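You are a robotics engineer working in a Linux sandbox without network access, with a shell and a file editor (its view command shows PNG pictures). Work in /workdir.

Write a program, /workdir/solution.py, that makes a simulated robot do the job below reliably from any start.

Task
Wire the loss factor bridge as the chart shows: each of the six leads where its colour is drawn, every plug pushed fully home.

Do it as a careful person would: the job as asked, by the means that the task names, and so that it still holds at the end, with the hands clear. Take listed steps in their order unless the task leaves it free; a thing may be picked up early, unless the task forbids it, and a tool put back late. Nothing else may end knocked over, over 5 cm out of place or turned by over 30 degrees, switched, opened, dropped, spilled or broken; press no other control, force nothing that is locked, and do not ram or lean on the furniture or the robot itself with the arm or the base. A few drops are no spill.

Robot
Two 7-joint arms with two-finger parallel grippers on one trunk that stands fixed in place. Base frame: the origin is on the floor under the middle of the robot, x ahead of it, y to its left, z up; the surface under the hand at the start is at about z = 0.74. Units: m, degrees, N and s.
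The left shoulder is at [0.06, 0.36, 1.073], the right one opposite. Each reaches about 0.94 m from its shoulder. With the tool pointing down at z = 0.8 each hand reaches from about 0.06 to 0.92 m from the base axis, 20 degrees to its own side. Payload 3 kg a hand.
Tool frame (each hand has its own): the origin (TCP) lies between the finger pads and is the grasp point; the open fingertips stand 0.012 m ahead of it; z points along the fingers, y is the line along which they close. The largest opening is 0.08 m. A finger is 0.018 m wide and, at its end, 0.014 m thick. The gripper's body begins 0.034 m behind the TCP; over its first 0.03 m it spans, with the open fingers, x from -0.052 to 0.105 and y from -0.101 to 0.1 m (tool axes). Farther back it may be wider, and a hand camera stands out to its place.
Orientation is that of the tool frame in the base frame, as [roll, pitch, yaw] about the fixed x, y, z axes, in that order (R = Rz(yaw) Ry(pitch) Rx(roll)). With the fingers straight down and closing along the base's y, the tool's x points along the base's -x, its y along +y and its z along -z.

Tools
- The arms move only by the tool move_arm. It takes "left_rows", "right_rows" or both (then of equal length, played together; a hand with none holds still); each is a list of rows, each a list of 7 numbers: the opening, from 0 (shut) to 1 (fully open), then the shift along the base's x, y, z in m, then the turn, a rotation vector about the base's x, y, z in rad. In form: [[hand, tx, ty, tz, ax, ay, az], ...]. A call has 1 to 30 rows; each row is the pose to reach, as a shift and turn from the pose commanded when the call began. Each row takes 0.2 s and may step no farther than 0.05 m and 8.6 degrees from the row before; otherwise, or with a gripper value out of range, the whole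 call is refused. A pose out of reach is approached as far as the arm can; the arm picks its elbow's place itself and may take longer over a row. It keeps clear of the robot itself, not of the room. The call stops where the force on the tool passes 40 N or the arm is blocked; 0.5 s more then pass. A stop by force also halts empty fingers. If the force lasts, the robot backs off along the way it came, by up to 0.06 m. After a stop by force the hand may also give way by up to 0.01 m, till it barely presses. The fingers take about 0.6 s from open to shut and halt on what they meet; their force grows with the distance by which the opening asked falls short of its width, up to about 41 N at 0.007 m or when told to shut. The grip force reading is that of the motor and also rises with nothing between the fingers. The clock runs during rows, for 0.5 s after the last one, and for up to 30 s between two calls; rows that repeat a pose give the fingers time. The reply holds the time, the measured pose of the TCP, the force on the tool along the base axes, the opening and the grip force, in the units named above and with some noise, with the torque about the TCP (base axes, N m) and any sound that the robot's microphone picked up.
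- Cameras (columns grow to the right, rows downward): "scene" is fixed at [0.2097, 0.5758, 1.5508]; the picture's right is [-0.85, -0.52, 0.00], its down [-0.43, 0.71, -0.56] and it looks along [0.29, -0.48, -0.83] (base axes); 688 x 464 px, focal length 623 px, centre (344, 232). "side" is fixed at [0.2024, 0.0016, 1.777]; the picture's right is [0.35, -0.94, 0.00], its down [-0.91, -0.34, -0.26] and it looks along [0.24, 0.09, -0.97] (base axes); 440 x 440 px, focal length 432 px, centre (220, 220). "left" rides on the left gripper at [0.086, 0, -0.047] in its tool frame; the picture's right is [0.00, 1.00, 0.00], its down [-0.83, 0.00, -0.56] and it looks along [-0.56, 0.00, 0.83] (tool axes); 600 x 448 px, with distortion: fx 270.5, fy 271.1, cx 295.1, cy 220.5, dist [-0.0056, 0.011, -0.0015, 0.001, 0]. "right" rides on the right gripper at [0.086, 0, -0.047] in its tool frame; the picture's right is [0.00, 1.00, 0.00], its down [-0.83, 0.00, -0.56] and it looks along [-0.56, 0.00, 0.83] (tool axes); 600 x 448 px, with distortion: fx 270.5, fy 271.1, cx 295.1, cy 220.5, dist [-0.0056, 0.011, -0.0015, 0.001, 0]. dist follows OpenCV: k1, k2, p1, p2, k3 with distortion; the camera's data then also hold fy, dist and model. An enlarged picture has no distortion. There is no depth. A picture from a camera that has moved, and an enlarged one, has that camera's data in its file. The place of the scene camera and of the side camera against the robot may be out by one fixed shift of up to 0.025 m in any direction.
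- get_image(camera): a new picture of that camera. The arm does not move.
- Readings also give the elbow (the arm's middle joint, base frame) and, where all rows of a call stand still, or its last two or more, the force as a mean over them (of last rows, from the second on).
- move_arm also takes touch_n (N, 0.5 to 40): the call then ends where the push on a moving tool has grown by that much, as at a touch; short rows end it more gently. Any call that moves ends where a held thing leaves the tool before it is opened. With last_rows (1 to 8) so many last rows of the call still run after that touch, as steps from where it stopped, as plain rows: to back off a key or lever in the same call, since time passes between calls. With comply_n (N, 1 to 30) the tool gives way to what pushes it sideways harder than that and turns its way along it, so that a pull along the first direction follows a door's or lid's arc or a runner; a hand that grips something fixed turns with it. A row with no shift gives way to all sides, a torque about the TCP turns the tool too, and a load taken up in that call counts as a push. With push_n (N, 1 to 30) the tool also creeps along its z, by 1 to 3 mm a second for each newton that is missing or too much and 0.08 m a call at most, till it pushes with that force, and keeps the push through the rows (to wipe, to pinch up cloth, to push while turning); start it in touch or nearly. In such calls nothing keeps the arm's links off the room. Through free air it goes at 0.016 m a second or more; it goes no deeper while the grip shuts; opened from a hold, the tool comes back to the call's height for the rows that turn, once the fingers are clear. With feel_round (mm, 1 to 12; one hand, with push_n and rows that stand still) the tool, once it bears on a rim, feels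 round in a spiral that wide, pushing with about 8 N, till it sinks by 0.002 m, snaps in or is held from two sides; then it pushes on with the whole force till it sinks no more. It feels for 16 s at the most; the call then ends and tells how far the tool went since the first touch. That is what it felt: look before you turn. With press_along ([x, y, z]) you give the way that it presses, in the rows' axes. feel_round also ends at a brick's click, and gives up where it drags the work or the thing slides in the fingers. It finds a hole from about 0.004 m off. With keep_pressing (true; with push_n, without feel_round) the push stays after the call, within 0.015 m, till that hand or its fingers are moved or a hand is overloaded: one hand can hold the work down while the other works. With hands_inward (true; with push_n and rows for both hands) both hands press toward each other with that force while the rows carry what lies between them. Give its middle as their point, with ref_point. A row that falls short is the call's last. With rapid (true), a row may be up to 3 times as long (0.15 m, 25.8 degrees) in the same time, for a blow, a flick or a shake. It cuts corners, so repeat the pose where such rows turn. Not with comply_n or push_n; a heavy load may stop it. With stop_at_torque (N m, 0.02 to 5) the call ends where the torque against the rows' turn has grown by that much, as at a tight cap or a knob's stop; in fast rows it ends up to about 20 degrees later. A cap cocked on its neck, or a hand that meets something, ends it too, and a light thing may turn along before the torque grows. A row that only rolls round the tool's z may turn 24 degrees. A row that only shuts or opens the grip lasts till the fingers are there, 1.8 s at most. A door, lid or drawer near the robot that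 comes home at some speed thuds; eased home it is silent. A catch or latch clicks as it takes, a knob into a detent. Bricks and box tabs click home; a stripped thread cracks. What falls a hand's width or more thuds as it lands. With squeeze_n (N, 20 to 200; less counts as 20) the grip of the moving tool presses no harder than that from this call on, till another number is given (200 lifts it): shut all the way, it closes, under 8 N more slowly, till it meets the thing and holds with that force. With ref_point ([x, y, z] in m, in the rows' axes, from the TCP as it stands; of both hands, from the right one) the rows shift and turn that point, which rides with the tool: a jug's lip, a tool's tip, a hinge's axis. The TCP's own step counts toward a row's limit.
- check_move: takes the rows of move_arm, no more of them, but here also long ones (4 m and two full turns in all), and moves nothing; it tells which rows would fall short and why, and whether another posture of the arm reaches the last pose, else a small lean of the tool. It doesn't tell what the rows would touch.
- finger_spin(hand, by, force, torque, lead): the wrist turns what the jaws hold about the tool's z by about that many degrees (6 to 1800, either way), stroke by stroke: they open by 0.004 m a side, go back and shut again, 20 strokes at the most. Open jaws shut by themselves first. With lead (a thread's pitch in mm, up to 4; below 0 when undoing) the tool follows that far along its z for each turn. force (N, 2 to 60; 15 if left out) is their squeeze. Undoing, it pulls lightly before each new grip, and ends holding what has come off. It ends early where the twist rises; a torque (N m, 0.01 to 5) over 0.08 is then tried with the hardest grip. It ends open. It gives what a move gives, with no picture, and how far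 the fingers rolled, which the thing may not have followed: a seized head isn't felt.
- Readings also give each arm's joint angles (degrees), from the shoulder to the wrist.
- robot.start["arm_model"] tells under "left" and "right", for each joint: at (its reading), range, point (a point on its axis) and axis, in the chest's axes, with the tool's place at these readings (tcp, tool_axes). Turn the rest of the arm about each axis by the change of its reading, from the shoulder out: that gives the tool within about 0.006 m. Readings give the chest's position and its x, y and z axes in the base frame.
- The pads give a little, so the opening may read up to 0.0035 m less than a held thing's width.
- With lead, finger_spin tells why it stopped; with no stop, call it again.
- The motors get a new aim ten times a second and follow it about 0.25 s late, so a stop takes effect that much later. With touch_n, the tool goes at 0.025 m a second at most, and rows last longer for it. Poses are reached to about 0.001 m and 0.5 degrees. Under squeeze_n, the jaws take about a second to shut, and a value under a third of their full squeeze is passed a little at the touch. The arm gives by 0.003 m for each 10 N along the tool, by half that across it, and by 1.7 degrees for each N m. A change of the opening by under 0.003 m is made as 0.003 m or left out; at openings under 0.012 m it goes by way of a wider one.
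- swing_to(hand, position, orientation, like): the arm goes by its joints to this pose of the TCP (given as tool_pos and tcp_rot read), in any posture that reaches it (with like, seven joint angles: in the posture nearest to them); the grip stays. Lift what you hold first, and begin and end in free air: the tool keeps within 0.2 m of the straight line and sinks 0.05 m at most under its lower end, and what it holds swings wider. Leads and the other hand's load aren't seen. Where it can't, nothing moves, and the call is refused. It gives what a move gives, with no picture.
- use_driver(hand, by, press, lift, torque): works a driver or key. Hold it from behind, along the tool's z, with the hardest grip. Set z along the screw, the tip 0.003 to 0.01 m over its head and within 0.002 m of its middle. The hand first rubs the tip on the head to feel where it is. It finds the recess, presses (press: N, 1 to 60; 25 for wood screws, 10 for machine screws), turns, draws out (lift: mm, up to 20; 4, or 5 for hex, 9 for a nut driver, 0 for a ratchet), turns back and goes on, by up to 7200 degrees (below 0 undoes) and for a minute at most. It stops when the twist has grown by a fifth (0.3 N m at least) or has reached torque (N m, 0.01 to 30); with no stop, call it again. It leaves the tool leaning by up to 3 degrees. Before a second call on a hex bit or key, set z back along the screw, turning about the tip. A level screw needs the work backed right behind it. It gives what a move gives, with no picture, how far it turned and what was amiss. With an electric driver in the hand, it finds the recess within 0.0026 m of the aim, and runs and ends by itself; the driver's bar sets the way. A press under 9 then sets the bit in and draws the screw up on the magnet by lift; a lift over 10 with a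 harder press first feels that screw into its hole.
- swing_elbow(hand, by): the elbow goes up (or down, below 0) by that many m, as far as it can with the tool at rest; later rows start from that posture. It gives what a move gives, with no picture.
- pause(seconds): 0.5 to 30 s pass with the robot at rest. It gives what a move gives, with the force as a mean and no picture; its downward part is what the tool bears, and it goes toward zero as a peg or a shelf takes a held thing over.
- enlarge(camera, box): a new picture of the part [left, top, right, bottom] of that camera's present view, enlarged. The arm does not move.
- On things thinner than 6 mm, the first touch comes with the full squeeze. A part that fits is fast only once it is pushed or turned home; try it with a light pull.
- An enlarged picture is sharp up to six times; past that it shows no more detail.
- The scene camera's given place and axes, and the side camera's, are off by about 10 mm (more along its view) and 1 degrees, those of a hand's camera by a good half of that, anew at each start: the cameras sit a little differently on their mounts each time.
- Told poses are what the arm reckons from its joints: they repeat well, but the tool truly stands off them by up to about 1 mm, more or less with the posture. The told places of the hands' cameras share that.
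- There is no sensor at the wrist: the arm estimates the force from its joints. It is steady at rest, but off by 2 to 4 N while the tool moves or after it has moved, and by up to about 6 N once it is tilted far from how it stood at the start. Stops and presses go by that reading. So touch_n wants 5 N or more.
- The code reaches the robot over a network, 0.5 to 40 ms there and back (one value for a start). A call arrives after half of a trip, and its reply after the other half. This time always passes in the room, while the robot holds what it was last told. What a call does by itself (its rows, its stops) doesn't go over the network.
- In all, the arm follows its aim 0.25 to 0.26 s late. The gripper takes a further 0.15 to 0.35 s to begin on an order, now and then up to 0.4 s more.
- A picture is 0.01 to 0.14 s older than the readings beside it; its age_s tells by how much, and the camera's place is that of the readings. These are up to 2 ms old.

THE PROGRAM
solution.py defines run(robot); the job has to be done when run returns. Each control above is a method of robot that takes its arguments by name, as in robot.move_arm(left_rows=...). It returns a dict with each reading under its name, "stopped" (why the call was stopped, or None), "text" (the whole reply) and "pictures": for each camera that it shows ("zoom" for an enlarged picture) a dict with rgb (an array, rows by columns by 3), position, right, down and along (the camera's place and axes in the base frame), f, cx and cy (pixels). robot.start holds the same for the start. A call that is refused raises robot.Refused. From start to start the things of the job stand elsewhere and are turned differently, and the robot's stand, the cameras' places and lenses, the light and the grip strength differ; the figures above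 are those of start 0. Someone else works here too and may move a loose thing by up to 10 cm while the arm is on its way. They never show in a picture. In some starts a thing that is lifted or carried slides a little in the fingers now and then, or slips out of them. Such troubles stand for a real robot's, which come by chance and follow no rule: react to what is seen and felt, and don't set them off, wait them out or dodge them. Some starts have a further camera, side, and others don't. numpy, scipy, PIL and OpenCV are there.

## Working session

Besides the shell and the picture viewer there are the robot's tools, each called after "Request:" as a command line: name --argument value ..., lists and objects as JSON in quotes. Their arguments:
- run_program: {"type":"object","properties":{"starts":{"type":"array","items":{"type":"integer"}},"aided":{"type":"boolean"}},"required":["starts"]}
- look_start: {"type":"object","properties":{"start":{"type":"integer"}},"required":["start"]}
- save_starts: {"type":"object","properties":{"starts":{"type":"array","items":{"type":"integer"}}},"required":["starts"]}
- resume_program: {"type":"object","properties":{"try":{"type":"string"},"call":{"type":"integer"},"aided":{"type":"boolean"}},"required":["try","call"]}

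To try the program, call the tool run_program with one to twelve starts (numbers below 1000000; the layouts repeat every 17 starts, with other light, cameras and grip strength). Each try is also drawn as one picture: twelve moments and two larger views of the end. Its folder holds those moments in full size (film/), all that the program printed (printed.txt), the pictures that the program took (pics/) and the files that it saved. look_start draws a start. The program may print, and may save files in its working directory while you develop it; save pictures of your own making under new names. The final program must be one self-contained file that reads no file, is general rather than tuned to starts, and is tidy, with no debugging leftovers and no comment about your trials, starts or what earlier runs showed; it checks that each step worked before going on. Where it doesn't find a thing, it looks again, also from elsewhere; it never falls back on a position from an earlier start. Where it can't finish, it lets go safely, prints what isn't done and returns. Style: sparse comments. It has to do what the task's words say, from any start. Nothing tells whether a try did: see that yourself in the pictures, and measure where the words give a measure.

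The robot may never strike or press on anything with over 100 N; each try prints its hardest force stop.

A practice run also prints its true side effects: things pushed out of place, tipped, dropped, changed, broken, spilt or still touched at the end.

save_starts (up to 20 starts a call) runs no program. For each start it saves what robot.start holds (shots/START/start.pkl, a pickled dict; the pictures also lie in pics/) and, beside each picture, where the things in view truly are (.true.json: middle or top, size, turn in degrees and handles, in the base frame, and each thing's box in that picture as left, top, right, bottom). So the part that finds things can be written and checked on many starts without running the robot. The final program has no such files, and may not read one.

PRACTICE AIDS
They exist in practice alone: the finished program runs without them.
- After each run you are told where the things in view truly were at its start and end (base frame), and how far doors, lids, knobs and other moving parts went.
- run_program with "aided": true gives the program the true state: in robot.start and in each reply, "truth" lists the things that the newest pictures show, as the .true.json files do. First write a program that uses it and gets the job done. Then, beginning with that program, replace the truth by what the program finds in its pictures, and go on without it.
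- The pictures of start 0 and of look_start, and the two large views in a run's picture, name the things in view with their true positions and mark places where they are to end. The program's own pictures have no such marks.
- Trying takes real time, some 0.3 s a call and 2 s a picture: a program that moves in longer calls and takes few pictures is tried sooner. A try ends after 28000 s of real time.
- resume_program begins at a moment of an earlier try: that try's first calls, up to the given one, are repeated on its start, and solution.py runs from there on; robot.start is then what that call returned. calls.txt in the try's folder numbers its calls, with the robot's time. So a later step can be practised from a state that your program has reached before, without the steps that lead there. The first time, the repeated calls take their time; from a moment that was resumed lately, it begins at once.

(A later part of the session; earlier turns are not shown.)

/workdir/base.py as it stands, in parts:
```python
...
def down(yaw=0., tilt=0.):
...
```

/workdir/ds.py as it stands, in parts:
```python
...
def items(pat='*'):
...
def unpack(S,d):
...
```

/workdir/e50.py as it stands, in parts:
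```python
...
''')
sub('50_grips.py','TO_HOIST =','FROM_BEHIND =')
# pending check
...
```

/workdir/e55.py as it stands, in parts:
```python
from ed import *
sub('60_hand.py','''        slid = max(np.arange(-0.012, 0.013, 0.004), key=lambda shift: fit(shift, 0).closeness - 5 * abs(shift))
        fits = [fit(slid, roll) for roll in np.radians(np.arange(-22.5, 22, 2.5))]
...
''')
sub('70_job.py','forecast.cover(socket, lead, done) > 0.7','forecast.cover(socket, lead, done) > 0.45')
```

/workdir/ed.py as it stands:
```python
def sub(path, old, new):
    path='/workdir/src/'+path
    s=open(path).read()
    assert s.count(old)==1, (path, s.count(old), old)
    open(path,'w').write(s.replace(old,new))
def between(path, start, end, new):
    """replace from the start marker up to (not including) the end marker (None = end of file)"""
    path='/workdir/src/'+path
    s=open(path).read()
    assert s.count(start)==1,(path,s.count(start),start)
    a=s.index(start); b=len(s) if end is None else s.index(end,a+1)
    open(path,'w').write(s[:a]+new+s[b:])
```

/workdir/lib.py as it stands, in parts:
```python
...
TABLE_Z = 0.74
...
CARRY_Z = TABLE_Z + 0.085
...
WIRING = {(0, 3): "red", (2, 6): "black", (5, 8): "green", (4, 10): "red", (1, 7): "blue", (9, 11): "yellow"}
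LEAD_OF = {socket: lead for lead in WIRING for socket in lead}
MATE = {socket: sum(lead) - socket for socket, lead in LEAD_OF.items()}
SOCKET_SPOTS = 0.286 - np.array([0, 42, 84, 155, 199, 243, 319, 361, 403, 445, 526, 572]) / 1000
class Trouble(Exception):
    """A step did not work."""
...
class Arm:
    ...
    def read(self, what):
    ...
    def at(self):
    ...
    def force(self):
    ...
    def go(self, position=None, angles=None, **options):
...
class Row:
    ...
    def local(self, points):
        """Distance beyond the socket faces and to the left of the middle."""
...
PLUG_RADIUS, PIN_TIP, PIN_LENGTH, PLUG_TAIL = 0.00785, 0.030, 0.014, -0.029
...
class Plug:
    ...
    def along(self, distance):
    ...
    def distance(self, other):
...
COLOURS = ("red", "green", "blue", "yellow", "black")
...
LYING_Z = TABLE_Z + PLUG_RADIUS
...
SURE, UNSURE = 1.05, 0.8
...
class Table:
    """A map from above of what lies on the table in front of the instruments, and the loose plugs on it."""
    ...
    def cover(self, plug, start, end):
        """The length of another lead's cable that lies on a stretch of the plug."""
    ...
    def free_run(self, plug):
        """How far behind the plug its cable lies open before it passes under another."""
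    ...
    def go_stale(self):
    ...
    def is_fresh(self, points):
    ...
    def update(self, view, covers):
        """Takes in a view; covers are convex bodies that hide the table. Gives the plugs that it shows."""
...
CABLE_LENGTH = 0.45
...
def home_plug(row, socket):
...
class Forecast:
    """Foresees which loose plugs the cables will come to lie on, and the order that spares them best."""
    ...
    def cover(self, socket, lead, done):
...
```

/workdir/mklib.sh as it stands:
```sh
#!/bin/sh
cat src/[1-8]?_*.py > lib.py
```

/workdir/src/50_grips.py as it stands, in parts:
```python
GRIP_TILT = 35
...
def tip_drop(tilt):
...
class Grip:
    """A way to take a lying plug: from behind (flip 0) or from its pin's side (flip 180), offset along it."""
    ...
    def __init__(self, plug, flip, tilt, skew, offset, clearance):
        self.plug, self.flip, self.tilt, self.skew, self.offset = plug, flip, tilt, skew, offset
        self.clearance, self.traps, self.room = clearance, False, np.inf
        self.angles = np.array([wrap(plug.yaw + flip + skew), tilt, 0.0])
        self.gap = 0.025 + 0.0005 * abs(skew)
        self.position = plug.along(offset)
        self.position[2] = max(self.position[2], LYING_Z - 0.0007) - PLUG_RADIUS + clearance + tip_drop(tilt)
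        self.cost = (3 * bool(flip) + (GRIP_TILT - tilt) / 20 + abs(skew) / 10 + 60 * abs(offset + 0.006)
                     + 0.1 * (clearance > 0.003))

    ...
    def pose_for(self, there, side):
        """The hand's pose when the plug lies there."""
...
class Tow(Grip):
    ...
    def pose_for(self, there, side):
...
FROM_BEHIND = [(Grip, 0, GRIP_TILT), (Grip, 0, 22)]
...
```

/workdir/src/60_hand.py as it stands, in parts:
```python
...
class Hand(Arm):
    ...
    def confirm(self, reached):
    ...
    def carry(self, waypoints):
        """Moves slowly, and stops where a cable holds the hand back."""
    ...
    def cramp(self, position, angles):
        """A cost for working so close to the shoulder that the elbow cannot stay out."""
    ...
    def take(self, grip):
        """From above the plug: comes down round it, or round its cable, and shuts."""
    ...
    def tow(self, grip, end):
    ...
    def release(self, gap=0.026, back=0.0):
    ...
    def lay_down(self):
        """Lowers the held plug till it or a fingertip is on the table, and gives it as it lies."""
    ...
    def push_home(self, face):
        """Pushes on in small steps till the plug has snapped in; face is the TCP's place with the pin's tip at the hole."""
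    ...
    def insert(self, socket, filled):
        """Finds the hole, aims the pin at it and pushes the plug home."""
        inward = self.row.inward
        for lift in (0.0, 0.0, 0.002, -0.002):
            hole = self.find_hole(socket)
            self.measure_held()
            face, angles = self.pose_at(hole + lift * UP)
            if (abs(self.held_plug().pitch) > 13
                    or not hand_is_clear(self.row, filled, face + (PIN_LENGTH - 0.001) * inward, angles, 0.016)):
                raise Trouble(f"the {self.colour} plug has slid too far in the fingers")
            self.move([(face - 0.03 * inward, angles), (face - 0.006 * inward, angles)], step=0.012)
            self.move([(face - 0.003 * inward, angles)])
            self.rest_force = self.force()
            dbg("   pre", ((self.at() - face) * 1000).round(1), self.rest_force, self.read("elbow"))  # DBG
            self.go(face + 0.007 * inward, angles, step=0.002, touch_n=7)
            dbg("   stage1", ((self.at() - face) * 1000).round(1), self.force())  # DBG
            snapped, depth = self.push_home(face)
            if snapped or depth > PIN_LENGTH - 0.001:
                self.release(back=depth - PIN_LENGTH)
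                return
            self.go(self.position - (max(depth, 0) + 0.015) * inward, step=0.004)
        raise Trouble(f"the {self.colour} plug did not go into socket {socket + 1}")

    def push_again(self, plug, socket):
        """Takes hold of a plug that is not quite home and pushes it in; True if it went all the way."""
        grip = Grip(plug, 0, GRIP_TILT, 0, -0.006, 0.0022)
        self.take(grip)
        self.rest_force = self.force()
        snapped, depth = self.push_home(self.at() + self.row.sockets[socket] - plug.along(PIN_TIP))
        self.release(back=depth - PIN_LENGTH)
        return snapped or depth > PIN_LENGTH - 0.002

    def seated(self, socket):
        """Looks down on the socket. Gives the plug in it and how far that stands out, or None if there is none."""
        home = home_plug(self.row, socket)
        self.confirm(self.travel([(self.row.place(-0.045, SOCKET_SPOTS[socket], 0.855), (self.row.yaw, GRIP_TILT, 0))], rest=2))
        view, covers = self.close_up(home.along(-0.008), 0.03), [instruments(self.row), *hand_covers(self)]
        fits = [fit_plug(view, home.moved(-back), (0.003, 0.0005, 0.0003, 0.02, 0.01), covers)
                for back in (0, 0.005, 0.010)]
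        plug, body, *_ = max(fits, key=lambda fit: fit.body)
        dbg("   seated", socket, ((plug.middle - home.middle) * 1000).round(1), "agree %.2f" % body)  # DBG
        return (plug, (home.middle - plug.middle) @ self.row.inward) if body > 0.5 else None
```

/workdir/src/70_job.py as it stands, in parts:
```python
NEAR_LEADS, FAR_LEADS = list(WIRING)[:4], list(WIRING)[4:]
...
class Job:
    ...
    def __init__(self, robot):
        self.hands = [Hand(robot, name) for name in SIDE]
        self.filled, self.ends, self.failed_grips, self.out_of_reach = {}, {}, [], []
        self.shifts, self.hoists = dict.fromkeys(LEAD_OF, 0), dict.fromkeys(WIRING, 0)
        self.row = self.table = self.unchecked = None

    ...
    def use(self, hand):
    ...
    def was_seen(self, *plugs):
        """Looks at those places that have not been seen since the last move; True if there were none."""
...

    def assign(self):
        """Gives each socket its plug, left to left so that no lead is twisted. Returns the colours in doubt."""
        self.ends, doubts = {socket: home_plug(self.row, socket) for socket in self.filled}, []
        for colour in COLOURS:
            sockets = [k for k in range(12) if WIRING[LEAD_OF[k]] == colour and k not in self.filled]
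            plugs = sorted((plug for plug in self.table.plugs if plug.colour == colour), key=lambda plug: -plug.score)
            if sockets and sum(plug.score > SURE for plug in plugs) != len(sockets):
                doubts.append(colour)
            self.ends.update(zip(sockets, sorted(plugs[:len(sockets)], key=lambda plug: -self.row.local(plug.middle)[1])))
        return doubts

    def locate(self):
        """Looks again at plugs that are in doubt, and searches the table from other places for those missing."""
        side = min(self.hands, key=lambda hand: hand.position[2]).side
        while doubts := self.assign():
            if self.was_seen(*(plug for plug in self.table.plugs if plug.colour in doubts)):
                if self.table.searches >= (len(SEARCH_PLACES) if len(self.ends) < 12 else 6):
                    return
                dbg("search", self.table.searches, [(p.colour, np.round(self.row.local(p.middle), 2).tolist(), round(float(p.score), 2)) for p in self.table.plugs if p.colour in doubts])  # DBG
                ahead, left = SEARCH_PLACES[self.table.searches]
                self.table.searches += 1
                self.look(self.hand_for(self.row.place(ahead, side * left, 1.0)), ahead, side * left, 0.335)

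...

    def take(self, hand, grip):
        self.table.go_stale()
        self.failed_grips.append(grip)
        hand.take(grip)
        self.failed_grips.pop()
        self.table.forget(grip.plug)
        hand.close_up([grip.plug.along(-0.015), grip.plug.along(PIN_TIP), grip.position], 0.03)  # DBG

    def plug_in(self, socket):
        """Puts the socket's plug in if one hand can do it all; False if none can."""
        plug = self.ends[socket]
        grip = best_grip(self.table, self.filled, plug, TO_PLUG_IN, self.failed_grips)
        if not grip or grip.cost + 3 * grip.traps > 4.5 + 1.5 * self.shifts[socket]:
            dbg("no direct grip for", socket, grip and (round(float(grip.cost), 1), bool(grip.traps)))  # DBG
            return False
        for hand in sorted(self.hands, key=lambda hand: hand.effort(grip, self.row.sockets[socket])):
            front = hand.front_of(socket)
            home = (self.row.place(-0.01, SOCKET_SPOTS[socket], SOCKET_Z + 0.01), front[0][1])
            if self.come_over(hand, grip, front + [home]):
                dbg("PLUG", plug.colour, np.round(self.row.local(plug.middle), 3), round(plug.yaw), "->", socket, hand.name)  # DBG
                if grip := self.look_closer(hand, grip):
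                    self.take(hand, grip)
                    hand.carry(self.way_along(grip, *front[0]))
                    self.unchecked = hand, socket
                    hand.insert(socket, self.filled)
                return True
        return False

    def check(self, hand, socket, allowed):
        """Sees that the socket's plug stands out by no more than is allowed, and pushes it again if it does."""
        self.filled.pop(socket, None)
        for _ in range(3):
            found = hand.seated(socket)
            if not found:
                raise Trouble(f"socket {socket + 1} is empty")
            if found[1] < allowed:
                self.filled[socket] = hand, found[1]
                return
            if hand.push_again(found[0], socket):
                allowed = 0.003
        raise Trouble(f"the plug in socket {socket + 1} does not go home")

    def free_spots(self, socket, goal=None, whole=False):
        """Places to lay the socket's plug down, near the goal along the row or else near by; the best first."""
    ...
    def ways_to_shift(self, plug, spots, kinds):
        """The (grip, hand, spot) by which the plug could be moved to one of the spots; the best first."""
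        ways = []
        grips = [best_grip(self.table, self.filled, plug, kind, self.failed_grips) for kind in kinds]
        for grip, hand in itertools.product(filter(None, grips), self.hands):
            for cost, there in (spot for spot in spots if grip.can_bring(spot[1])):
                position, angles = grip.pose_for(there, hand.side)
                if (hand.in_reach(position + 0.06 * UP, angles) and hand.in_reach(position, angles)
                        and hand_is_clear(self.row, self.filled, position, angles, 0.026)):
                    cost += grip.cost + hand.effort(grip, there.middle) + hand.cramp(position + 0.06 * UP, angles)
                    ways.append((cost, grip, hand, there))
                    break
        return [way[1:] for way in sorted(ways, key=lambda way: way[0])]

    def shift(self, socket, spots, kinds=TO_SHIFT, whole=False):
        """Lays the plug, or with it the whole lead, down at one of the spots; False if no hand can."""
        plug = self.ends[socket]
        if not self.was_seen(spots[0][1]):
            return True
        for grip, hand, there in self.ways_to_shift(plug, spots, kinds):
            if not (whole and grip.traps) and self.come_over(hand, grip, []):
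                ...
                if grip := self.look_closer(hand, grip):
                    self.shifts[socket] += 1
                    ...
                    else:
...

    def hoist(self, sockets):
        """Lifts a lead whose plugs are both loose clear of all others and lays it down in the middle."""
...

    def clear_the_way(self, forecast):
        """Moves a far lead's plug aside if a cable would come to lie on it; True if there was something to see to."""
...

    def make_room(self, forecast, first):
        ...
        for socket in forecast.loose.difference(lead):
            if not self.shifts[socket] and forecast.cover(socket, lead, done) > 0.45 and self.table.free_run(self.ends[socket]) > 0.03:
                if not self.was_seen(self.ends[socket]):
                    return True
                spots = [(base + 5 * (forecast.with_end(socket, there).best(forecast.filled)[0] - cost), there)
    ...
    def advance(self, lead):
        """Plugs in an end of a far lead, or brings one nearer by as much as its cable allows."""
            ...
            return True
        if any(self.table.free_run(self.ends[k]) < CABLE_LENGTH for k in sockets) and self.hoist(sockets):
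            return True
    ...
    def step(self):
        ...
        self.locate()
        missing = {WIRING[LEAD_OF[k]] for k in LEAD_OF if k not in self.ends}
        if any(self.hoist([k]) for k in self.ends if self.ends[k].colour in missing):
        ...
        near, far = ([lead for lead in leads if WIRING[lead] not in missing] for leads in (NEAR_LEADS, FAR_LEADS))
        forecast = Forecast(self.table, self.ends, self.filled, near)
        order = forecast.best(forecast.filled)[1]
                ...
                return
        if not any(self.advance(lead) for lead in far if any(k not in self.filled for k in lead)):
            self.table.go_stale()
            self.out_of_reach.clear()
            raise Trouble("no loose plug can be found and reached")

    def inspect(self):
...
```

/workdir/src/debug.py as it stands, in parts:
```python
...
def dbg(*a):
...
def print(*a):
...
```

View /workdir/v/a.png

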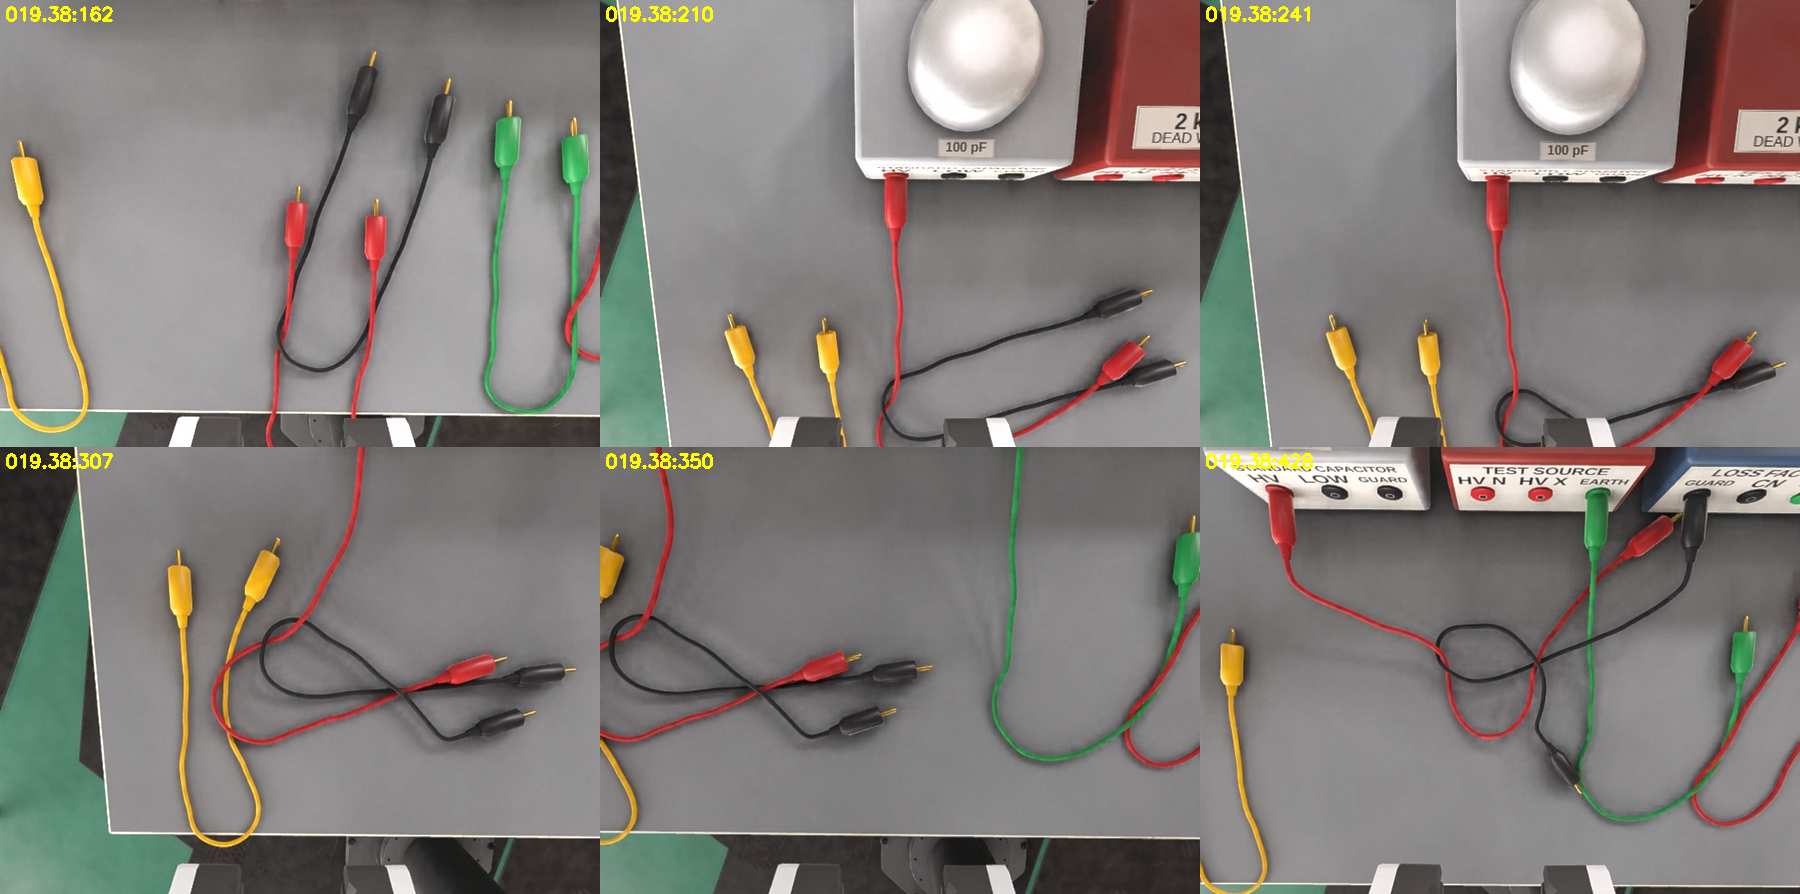

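```bash
cd /workdir && python ds.py 019 >/dev/null; cat > t47.py <<'E'
import lib as S, ds, numpy as np, sys
t=None
for d in ds.items('019_start38'):
    if d['kind']=='held' or not 610<d['call']<680: continue
    v,row,cov=ds.unpack(S,d); t=t or S.Table(row); f=t.update(v,cov)
    print(d['call'],d['kind'],[(np.round(row.local(p.middle),2).tolist(),round(p.yaw),round(float(p.score),2)) for p in t.plugs if p.colour=='red'])
E
python t47.py; for s in 39 58 46 37 65; do python sm.py 019 $s | cut -c1-330; done; grep -A3 -E "^\[(761|775|810|846)\] (PLUG|SHIFT)" runs/019_start45/dbg.txt | cut -c1-110;  python lp.py 019.38:665L 019.45:760L 019.45:762 019.45:776 019.45:811 019.34:770
```

```text
624 look [([-0.11, -0.17], -45, 1.57), ([-0.03, 0.02], -20, 1.41)]
628 look [([-0.11, -0.17], -45, 1.57), ([-0.03, 0.02], -20, 1.41)]
644 look [([-0.11, -0.17], -45, 1.61), ([-0.02, 0.01], -15, 1.28)]
648 look [([-0.11, -0.17], -45, 1.61), ([-0.02, 0.01], -15, 1.28)]
668 look [([-0.11, -0.17], -45, 1.62), ([-0.11, -0.2], -35, 1.41), ([-0.02, 0.01], -15, 1.28)]
672 look [([-0.11, -0.17], -45, 1.62), ([-0.11, -0.2], -35, 1.41), ([-0.02, 0.01], -15, 1.28)]
679 hover [([-0.11, -0.17], -45, 1.63), ([-0.11, -0.2], -35, 1.47), ([-0.02, 0.01], -15, 1.28)]
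019_start39 63:S9l(-13,33,-10°>-14,42) 86:S11l(-14,27,-10°>-14,34) 108:P0l 147:P2l 187:P3l 226:S6l(-12,1,-45°>-16,9) 250:P5l 292:P6l 345:P8r 395:P4l 463:P10r 525:T1r(2,-36,-30°>-16,-21) <0/22/0 c4> <gap2.4> 562:S1l(-16,-22,-35°>-14,10) 598:P7r 652:P1l 701:S11l(-14,34,0°>-26,3) 739:S9l(-19,34,45°>-13,9) 775:P11r 830:P9l(65°) N=12
019_start58 63:S9l(-6,36,0°>-14,42) 86:S11l(-6,29,0°>-14,34) 111:P0l 151:P3l 190:P2l 233:S6l(-10,1,-30°>-18,9) 267:P8r 320:P5l 364:P6l 422:P4l 486:P10r 533:T1r(2,-37,-15°>-16,-22) <0/22/0 c3> <gap2.6> 560:S1r(-15,-23,-10°>-12,-4) 589:P7r 638:P1l 689:S11l(-14,35,10°>-26,3) 727:S9l(-19,34,45°>-13,9) 762:P11r 815:P9l(65°) N=12 [919
019_start46 s 68:P0l 115:P3l 156:P2l 204:P5r 268:P6r(-90°) 310:P4r 357:P10r 398:P8r 449:S1r(-8,-36,40°>-12,-4) 483:P7r 538:P1l [584! cannot shift 11] [584! cannot shift 9] [584! cannot shift 11] 595:S9l(3,41,30°>-10,40) <180/35/21 c5> [627! cannot shift 11] 632:S9l(-9,42,45°>-26,4) 637:<LIFT> 691:S11r(-26,4,-45°>-10,-15) 735:P9r
019_start37 64:S9l(-5,35,0°>-12,42) 87:S11l(-5,28,0°>-10,36) 110:P0l 164:P3r 216:P2l 259:S5l(-8,-4,-40°>-26,-3) 301:P6l 343:P5l 395:P10r 448:P4l 507:P8r(-80°) 562:S1l(-14,-30,10°>-14,4) 598:P7r 648:P1l 699:S11l(-10,36,5°>-24,3) 738:S9l(-15,35,45°>-13,8) 775:P11r 828:P9l N=12 [912! All six leads are wired.] real 1679 sim 1199.4
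019_start65 64:S9l(-14,35,-35°>-14,42) 92:S11l(-18,29,-35°>-13,34) 119:P0l 158:P3l 197:P2l 237:S6l(-5,0,-20°>-14,9) 259:P5l 301:P6l 350:P4r 391:P8r 445:P10r 505:S1l(-18,-31,-10°>-16,8) 541:P7r(-65°) 591:P1l 643:S11l(-13,34,0°>-26,3) 681:S9l(-20,34,45°>-13,9) 716:P11r 775:P9r(70°) N=12 [862! All six leads are wired.] real 1527 si
[761] PLUG yellow [-0.126  0.129] 80 -> 9 left
[762]    fit [0.501 0.195 0.754] yaw 78.9 pitch -9.3 agree 0.65 1.00 score 1.63
[762]    grip ('RearGrip', 0, 35, -21, -0.011, 0.0045, False, 2.98) 3.8
[765]    gap 0.0 31.3 [-0.    -0.     0.001] [ 1.9 -1.3  0.8]
--
[775] PLUG yellow [-0.118  0.134] 75 -> 9 left
[776]    fit [0.508 0.2   0.754] yaw 74.3 pitch -8.8 agree 0.66 1.00 score 1.63
[776]    grip ('RearGrip', 0, 35, -28, -0.006, 0.0045, False, 4.97) 5.16
[779]    gap 0.0 31.0 [-0.    -0.001  0.004] [ 2.8 -1.7 10.8]
--
[810] SHIFT 9 yellow [-0.123  0.136] 80 -> [-0.205 -0.165] left
[811]    fit [0.504 0.203 0.754] yaw 78.5 pitch 3.3 agree 0.78 0.61 score 1.65
[811]    grip ('Grip', 0, 10, 0, 0.006, 0.0045, False, 3.88) 4.6
[814]    gap 0.0 31.4 [ 0.001 -0.001  0.005] [ 1.1 -0.9 13.7]
--
[846] SHIFT 9 yellow [-0.124  0.136] 80 -> [-0.205 -0.165] left
[847]    fit [0.503 0.203 0.751] yaw 79.0 pitch -6.9 agree 0.95 1.00 score 1.64
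[847]    grip ('Grip', 0, 35, -7, -0.006, 0.0045, False, 5.62) 6.67
[850]    gap 0.0148 39.8 [ 0.001 -0.     0.   ] [ 2.1 -2.3  0.5]
```

View /workdir/v/a.png

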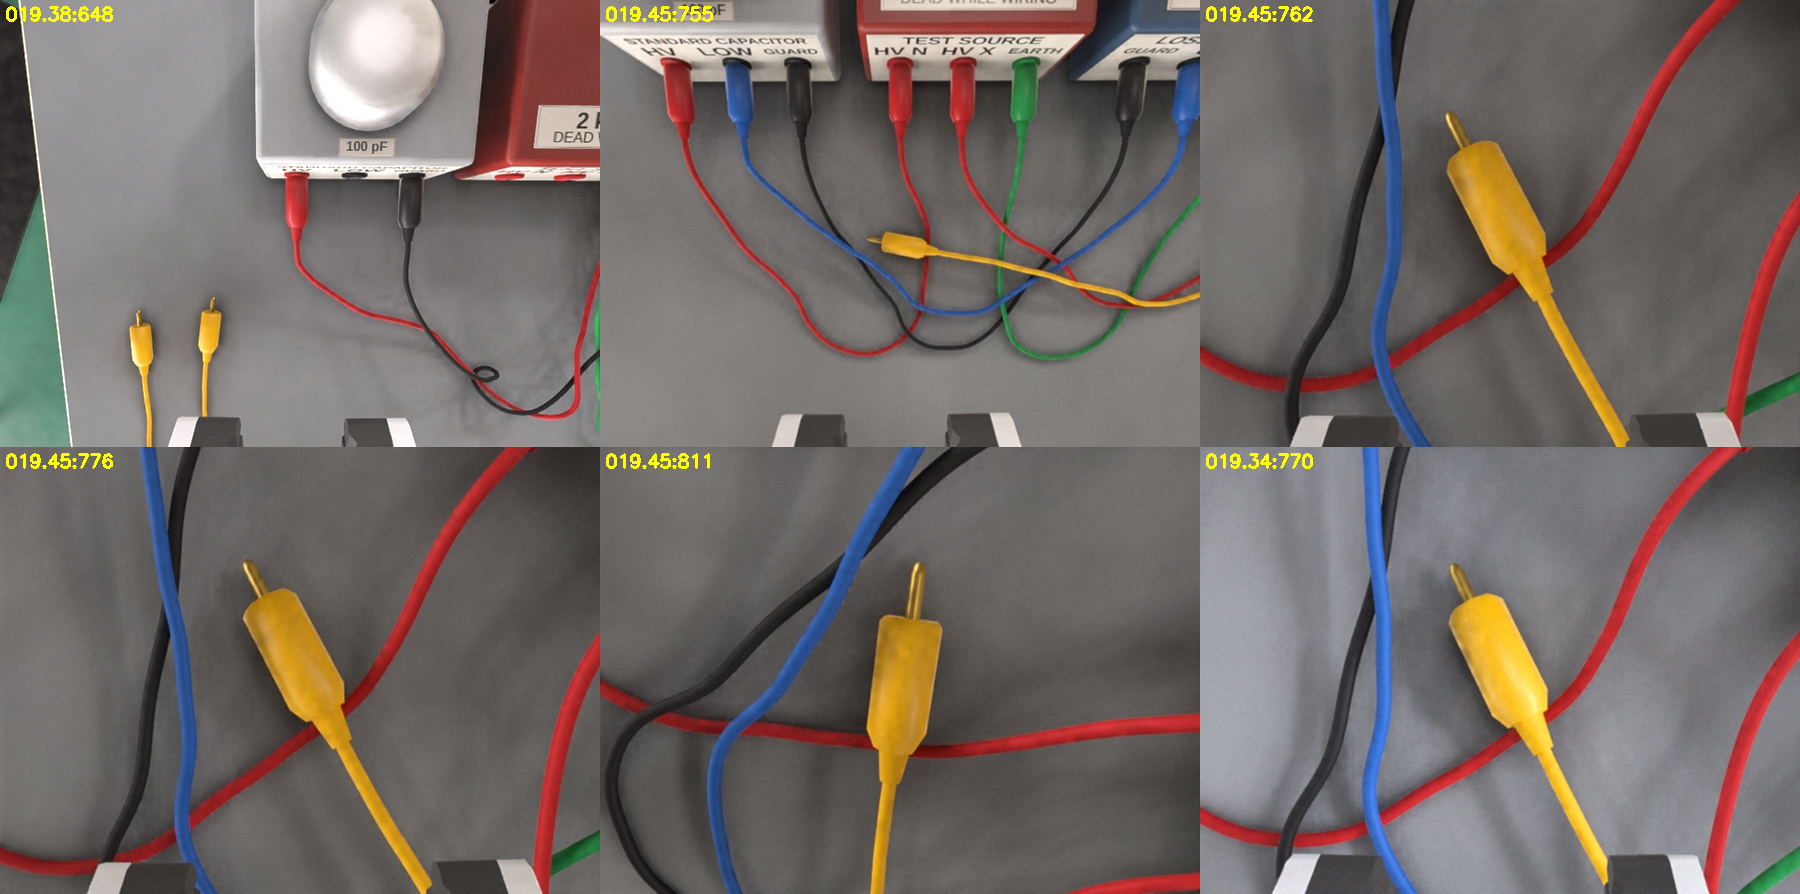

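```bash
cd /workdir && cat > e56.py <<'E'
from ed import *
# deeper grip on raised plugs
sub('50_grips.py','max(self.position[2], LYING_Z - 0.0007)','max(self.position[2] - 0.005, min(self.position[2], LYING_Z), LYING_Z - 0.0007)')
sub('50_grips.py','''        self.position = plug.along(offset)
        self.position[2] = max(self.position[2] - 0.005, min(self.position[2], LYING_Z), LYING_Z - 0.0007) - PLUG_RADIUS + clearance + tip_drop(tilt)
''','''        self.position = plug.along(offset)
        sag = np.clip(self.position[2] - LYING_Z, 0, 0.005)  # a plug that rests on a cable sinks with it
        self.position[2] = max(self.position[2] - sag, LYING_Z - 0.0007) - PLUG_RADIUS + clearance + tip_drop(tilt)
''')
# pull out
between('60_hand.py','    def push_again(self, plug, socket):','        self.rest_force = self.force()\n        snapped, depth = self.push_home(self.at()','''    def pull_out(self, plug):
        grip = Grip(plug, 0, GRIP_TILT, 0, 0.0, 0.0022)
        self.take(grip)
        if not self.go(self.position - 0.036 * self.row.inward, step=0.003):
            self.release()
            raise Trouble(f"the {plug.colour} plug does not come out")
        self.confirm(True)
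        grip.position = self.position
        return grip

    def push_again(self, plug, socket):
        """Takes hold of a plug that is not quite home and pushes it in; True if it went all the way."""
        self.take(Grip(plug, 0, GRIP_TILT, 0, -0.006, 0.0022))
''')
sub('60_hand.py','''        """Looks down on the socket. Gives the plug in it and how far that stands out, or None if there is none."""''','''        """Looks down on the socket. Gives the plug in it and how far that stands out."""''')
sub('60_hand.py','''        return (plug, (home.middle - plug.middle) @ self.row.inward) if body > 0.5 else None
''','''        if body <= 0.5:
            raise Trouble(f"socket {socket + 1} is empty")
        return plug, (home.middle - plug.middle) @ self.row.inward
''')
sub('70_job.py','''            found = hand.seated(socket)
            if not found:
                raise Trouble(f"socket {socket + 1} is empty")
            if found[1] < allowed:
                self.filled[socket] = hand, found[1]
                return
            if hand.push_again(found[0], socket):
''','''            plug, standing_out = hand.seated(socket)
            if standing_out < allowed:
                self.filled[socket] = hand, standing_out
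                return
            if hand.push_again(plug, socket):
''')
# identity
between('70_job.py','    def assign(self):','    def locate(self):','''    def match(self, sockets, plugs):
        """Pairs plugs with leads by where they lay before, and with a lead's sockets left to left, so it is not twisted."""
        plugs = sorted(plugs, key=lambda plug: -self.row.local(plug.middle)[1])
        if all(k in self.last_seen for k in sockets):
            sockets = min(itertools.permutations(sockets, len(plugs)),
                          key=lambda order: sum(self.last_seen[k].distance(plug) ** 0.5 for k, plug in zip(order, plugs)))
        pairs = {}
        for socket, plug in zip(sockets, plugs):
            pairs[min(k for k in LEAD_OF[socket] if k not in pairs and k not in self.filled)] = plug
        return pairs

    def assign(self):
        """Gives each socket its plug. Returns the colours in doubt."""
        self.ends, doubts = {socket: home_plug(self.row, socket) for socket in self.filled}, []
        for colour in COLOURS:
            sockets = [k for k in range(12) if WIRING[LEAD_OF[k]] == colour and k not in self.filled]
            plugs = sorted((plug for plug in self.table.plugs if plug.colour == colour), key=lambda plug: -plug.score)
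            pairs = self.match(sockets, plugs[:len(sockets)])
            self.ends.update(pairs)
            confusable = (len({LEAD_OF[k] for k in sockets}) > 1 and not all(self.table.is_fresh(plug.middle) for plug in pairs.values())
                          and any(plug.distance(self.last_seen.get(k, plug)) > 0.09 for k, plug in pairs.items()))
            if confusable or (sockets and sum(plug.score > SURE for plug in plugs) != len(sockets)):
                doubts.append(colour)
            else:
                self.last_seen.update(pairs)
        return doubts

''')
sub('70_job.py','''        self.filled, self.ends, self.failed_grips, self.out_of_reach = {}, {}, [], []
        self.shifts, self.hoists = dict.fromkeys(LEAD_OF, 0), dict.fromkeys(WIRING, 0)
''','''        self.filled, self.ends, self.last_seen = {}, {}, {}
        self.failed_grips, self.out_of_reach = [], []
        self.takes, self.shifts, self.hoists = (collections.Counter() for _ in range(3))
''')
sub('70_job.py','''    def take(self, hand, grip):
        self.table.go_stale()
''','''    def take(self, hand, grip, socket):
        self.takes[socket] += MATE[socket] in self.filled
        self.table.go_stale()
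''')
s=open('src/70_job.py').read().replace('self.take(hand, grip)','self.take(hand, grip, socket)'); open('src/70_job.py','w').write(s)
sub('70_job.py','''                    position, angles = grip.pose_for(there, hand.side)
                    if isinstance(grip, Tow):
                        self.table.plugs.append(there)
                        hand.tow(grip, position)
                    else:
                        if whole: dbg("LIFT")  # DBG
                        above = np.r_[position[:2], TABLE_Z + 0.045 if grip.traps else CARRY_Z]
                        hand.carry((self.way_over if whole else self.way_along)(grip, above, angles))
                        self.table.plugs.append(hand.lay_down())
                        hand.release()
''','''                    self.bring(hand, grip, there, self.way_over if whole else self.way_along)
''')
sub('70_job.py','''    def shift(self, socket, spots,''','''    def bring(self, hand, grip, there, way):
        """Tows the plug, or carries it by the given way and lays it down."""
        position, angles = grip.pose_for(there, hand.side)
        if isinstance(grip, Tow):
            self.table.plugs.append(there)
            hand.tow(grip, position)
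        else:
            if way == self.way_over: dbg("LIFT")  # DBG
            hand.carry(way(grip, np.r_[position[:2], TABLE_Z + 0.045 if grip.traps else CARRY_Z], angles))
            self.table.plugs.append(hand.lay_down())
            hand.release()

    def shift(self, socket, spots,''')
between('70_job.py','    def hoist(self, sockets):','    def clear_the_way(','''    def unplug(self, socket, spots):
        """Pulls a plug out again and lifts its lead clear by it."""
        dbg("!! UNPLUG", socket)  # DBG
        self.hoists[LEAD_OF[socket]] += 1
        self.takes[MATE[socket]] = 0
        hand = self.use(self.filled.pop(socket)[0])
        plug, _ = hand.seated(socket)
        self.table.go_stale()
        self.unchecked = hand, socket
        grip = hand.pull_out(plug)
        self.unchecked = None
        there = min(spots, key=lambda spot: spot[0] + hand.cramp(*grip.pose_for(spot[1], hand.side)))[1]
        self.bring(hand, grip, there, self.way_over)

    def hoist(self, sockets):
        """Lifts a lead by one of these plugs clear of all others and lays it down in the middle; False if no hand can."""
        lead = LEAD_OF[sockets[0]]
        if self.hoists[lead] >= 2:
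            return False
        goal = np.clip(SOCKET_SPOTS[list(lead)].mean(), -0.1, 0.1)
        for socket in self.filled.keys() & lead:
            self.unplug(socket, self.free_spots(socket, goal, whole=True))
            return True
        return any(self.shift(k, self.free_spots(k, goal, whole=True), FROM_BEHIND, whole=True)
                   for k in sorted(sockets, key=lambda k: -self.table.free_run(self.ends[k])))

''')
sub('70_job.py','''            if not self.shifts[socket] and forecast.cover(socket, lead, done) > 0.45 and self.table.free_run(self.ends[socket]) > 0.03:
                if not self.was_seen(self.ends[socket]):
''','''            plug = self.ends[socket]
            if (not self.shifts[socket] and forecast.cover(socket, lead, done) > 0.7
                    and plug.axis @ self.row.inward > 0.65 and self.table.free_run(plug) > 0.03):
                if not self.was_seen(plug):
''')
sub('70_job.py','if any(self.table.free_run(self.ends[k]) < CABLE_LENGTH for k in sockets) and self.hoist(sockets):','if len(sockets) == 2 and any(self.table.free_run(self.ends[k]) < CABLE_LENGTH for k in lead) and self.hoist(lead):')
between('70_job.py','        missing = {WIRING','        forecast = Forecast(self.table, self.ends, self.filled, near)','''        stuck = [k for k in LEAD_OF if k not in self.ends or (k not in self.filled and self.takes[k] >= 4)]
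        if any(MATE[k] in self.ends and self.hoist([MATE[k]]) for k in stuck):
            return
        near, far = ([lead for lead in leads if self.ends.keys() >= set(lead)] for leads in (NEAR_LEADS, FAR_LEADS))
''')
sub('70_job.py','''        if not any(self.advance(lead) for lead in far if any(k not in self.filled for k in lead)):
            self.table.go_stale()
            self.out_of_reach.clear()
''','''        if not any(self.advance(lead) for lead in far if any(k not in self.filled for k in lead)):
            self.takes.update(dict.fromkeys(LEAD_OF.keys() - self.filled, 2))
            self.table.go_stale()
            self.out_of_reach.clear()
''')
E
python e56.py && ./mklib.sh && sed -n '/def step/,/def inspect/p' src/70_job.py; sed -n '/^def find_row/,$p' src/20_sockets.py | head -75
```

```text
    def step(self):
        """Takes one look, or moves one plug."""
        self.locate()
        stuck = [k for k in LEAD_OF if k not in self.ends or (k not in self.filled and self.takes[k] >= 4)]
        if any(MATE[k] in self.ends and self.hoist([MATE[k]]) for k in stuck):
            return
        near, far = ([lead for lead in leads if self.ends.keys() >= set(lead)] for leads in (NEAR_LEADS, FAR_LEADS))
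        forecast = Forecast(self.table, self.ends, self.filled, near)
        order = forecast.best(forecast.filled)[1]
        dbg("plan %.2f" % forecast.best(forecast.filled)[0], order, {k: forecast.riders(k) for k in near if forecast.loose.intersection(k) and forecast.riders(k)})  # DBG
        if order and (self.clear_the_way(forecast) or self.make_room(forecast, order[0])):
            return
        for socket in order:
            if (not self.was_seen(self.ends[socket], self.ends[MATE[socket]]) or self.plug_in(socket)
                    or self.shift(socket, self.free_spots(socket))):
                return
        if not any(self.advance(lead) for lead in far if any(k not in self.filled for k in lead)):
            self.takes.update(dict.fromkeys(LEAD_OF.keys() - self.filled, 2))
            self.table.go_stale()
            self.out_of_reach.clear()
            raise Trouble("no loose plug can be found and reached")

    def inspect(self):
def find_row(arm):
    """Looks at the instruments from the front, from several places if need be, until the row is found."""
    for x, y, z in ((0.44, 0.0, 0.96), (0.40, 0.12, 1.0), (0.48, -0.10, 0.98), (0.52, 0.2, 0.94)):
        arm.go((x, y * arm.side + 0.02, z), (180 * arm.side, -22, 0), rest=2)
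        views = [arm.picture([left, 50, left + 300, 274]) for left in (0, 150, 300)]
        arm.row, sightings = match_row([spot for view in views for spot in socket_spots(view)])
        if arm.row:
            adjust(arm, sightings)
            return views
    raise Trouble("the sockets were not found")


def calibrate(arm, views):
    """Views the arm's near sockets from several sides to learn how its camera truly sits."""
    own = np.arange(0, 7) if arm.side > 0 else np.arange(5, 12)
    sightings = ring_sightings(views, arm.row, 0.008)
    for farther in (0.0, 0.03):
        for yaw, tilt, roll, distance, lift in SIGHTING_POSES:
            angles = (arm.row.yaw + yaw * arm.side, tilt, roll * arm.side)
            if arm.angles[0] * arm.side - yaw > 80:
                arm.take_posture()
            arm.go(arm.aimed(arm.row.sockets[own].mean(0), distance + farther, angles, lift), angles, rest=2)
            views = views + [arm.close_up(arm.row.sockets[own], 0.015)]
            sightings += ring_sightings(views[-1:], arm.row, 0.018)
            if sightings:
                adjust(arm, sightings)
        for view in views:
            view.set_mount(arm.mount)
        sightings = ring_sightings(views, arm.row, 0.003)
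        if len({id(view) for view, _, _ in sightings}) >= 5 and adjust(arm, sightings) < 0.0006:
            dbg(arm.name, len(sightings), round(adjust(arm, sightings)*1000, 2), np.degrees(arm.mount[:3]).round(2), (arm.mount[3:]*1000).round(1), arm.row.pose)  # DBG
            return
        dbg("!! calibration again")  # DBG
    raise Trouble(f"the {arm.name} camera could not be calibrated")
```

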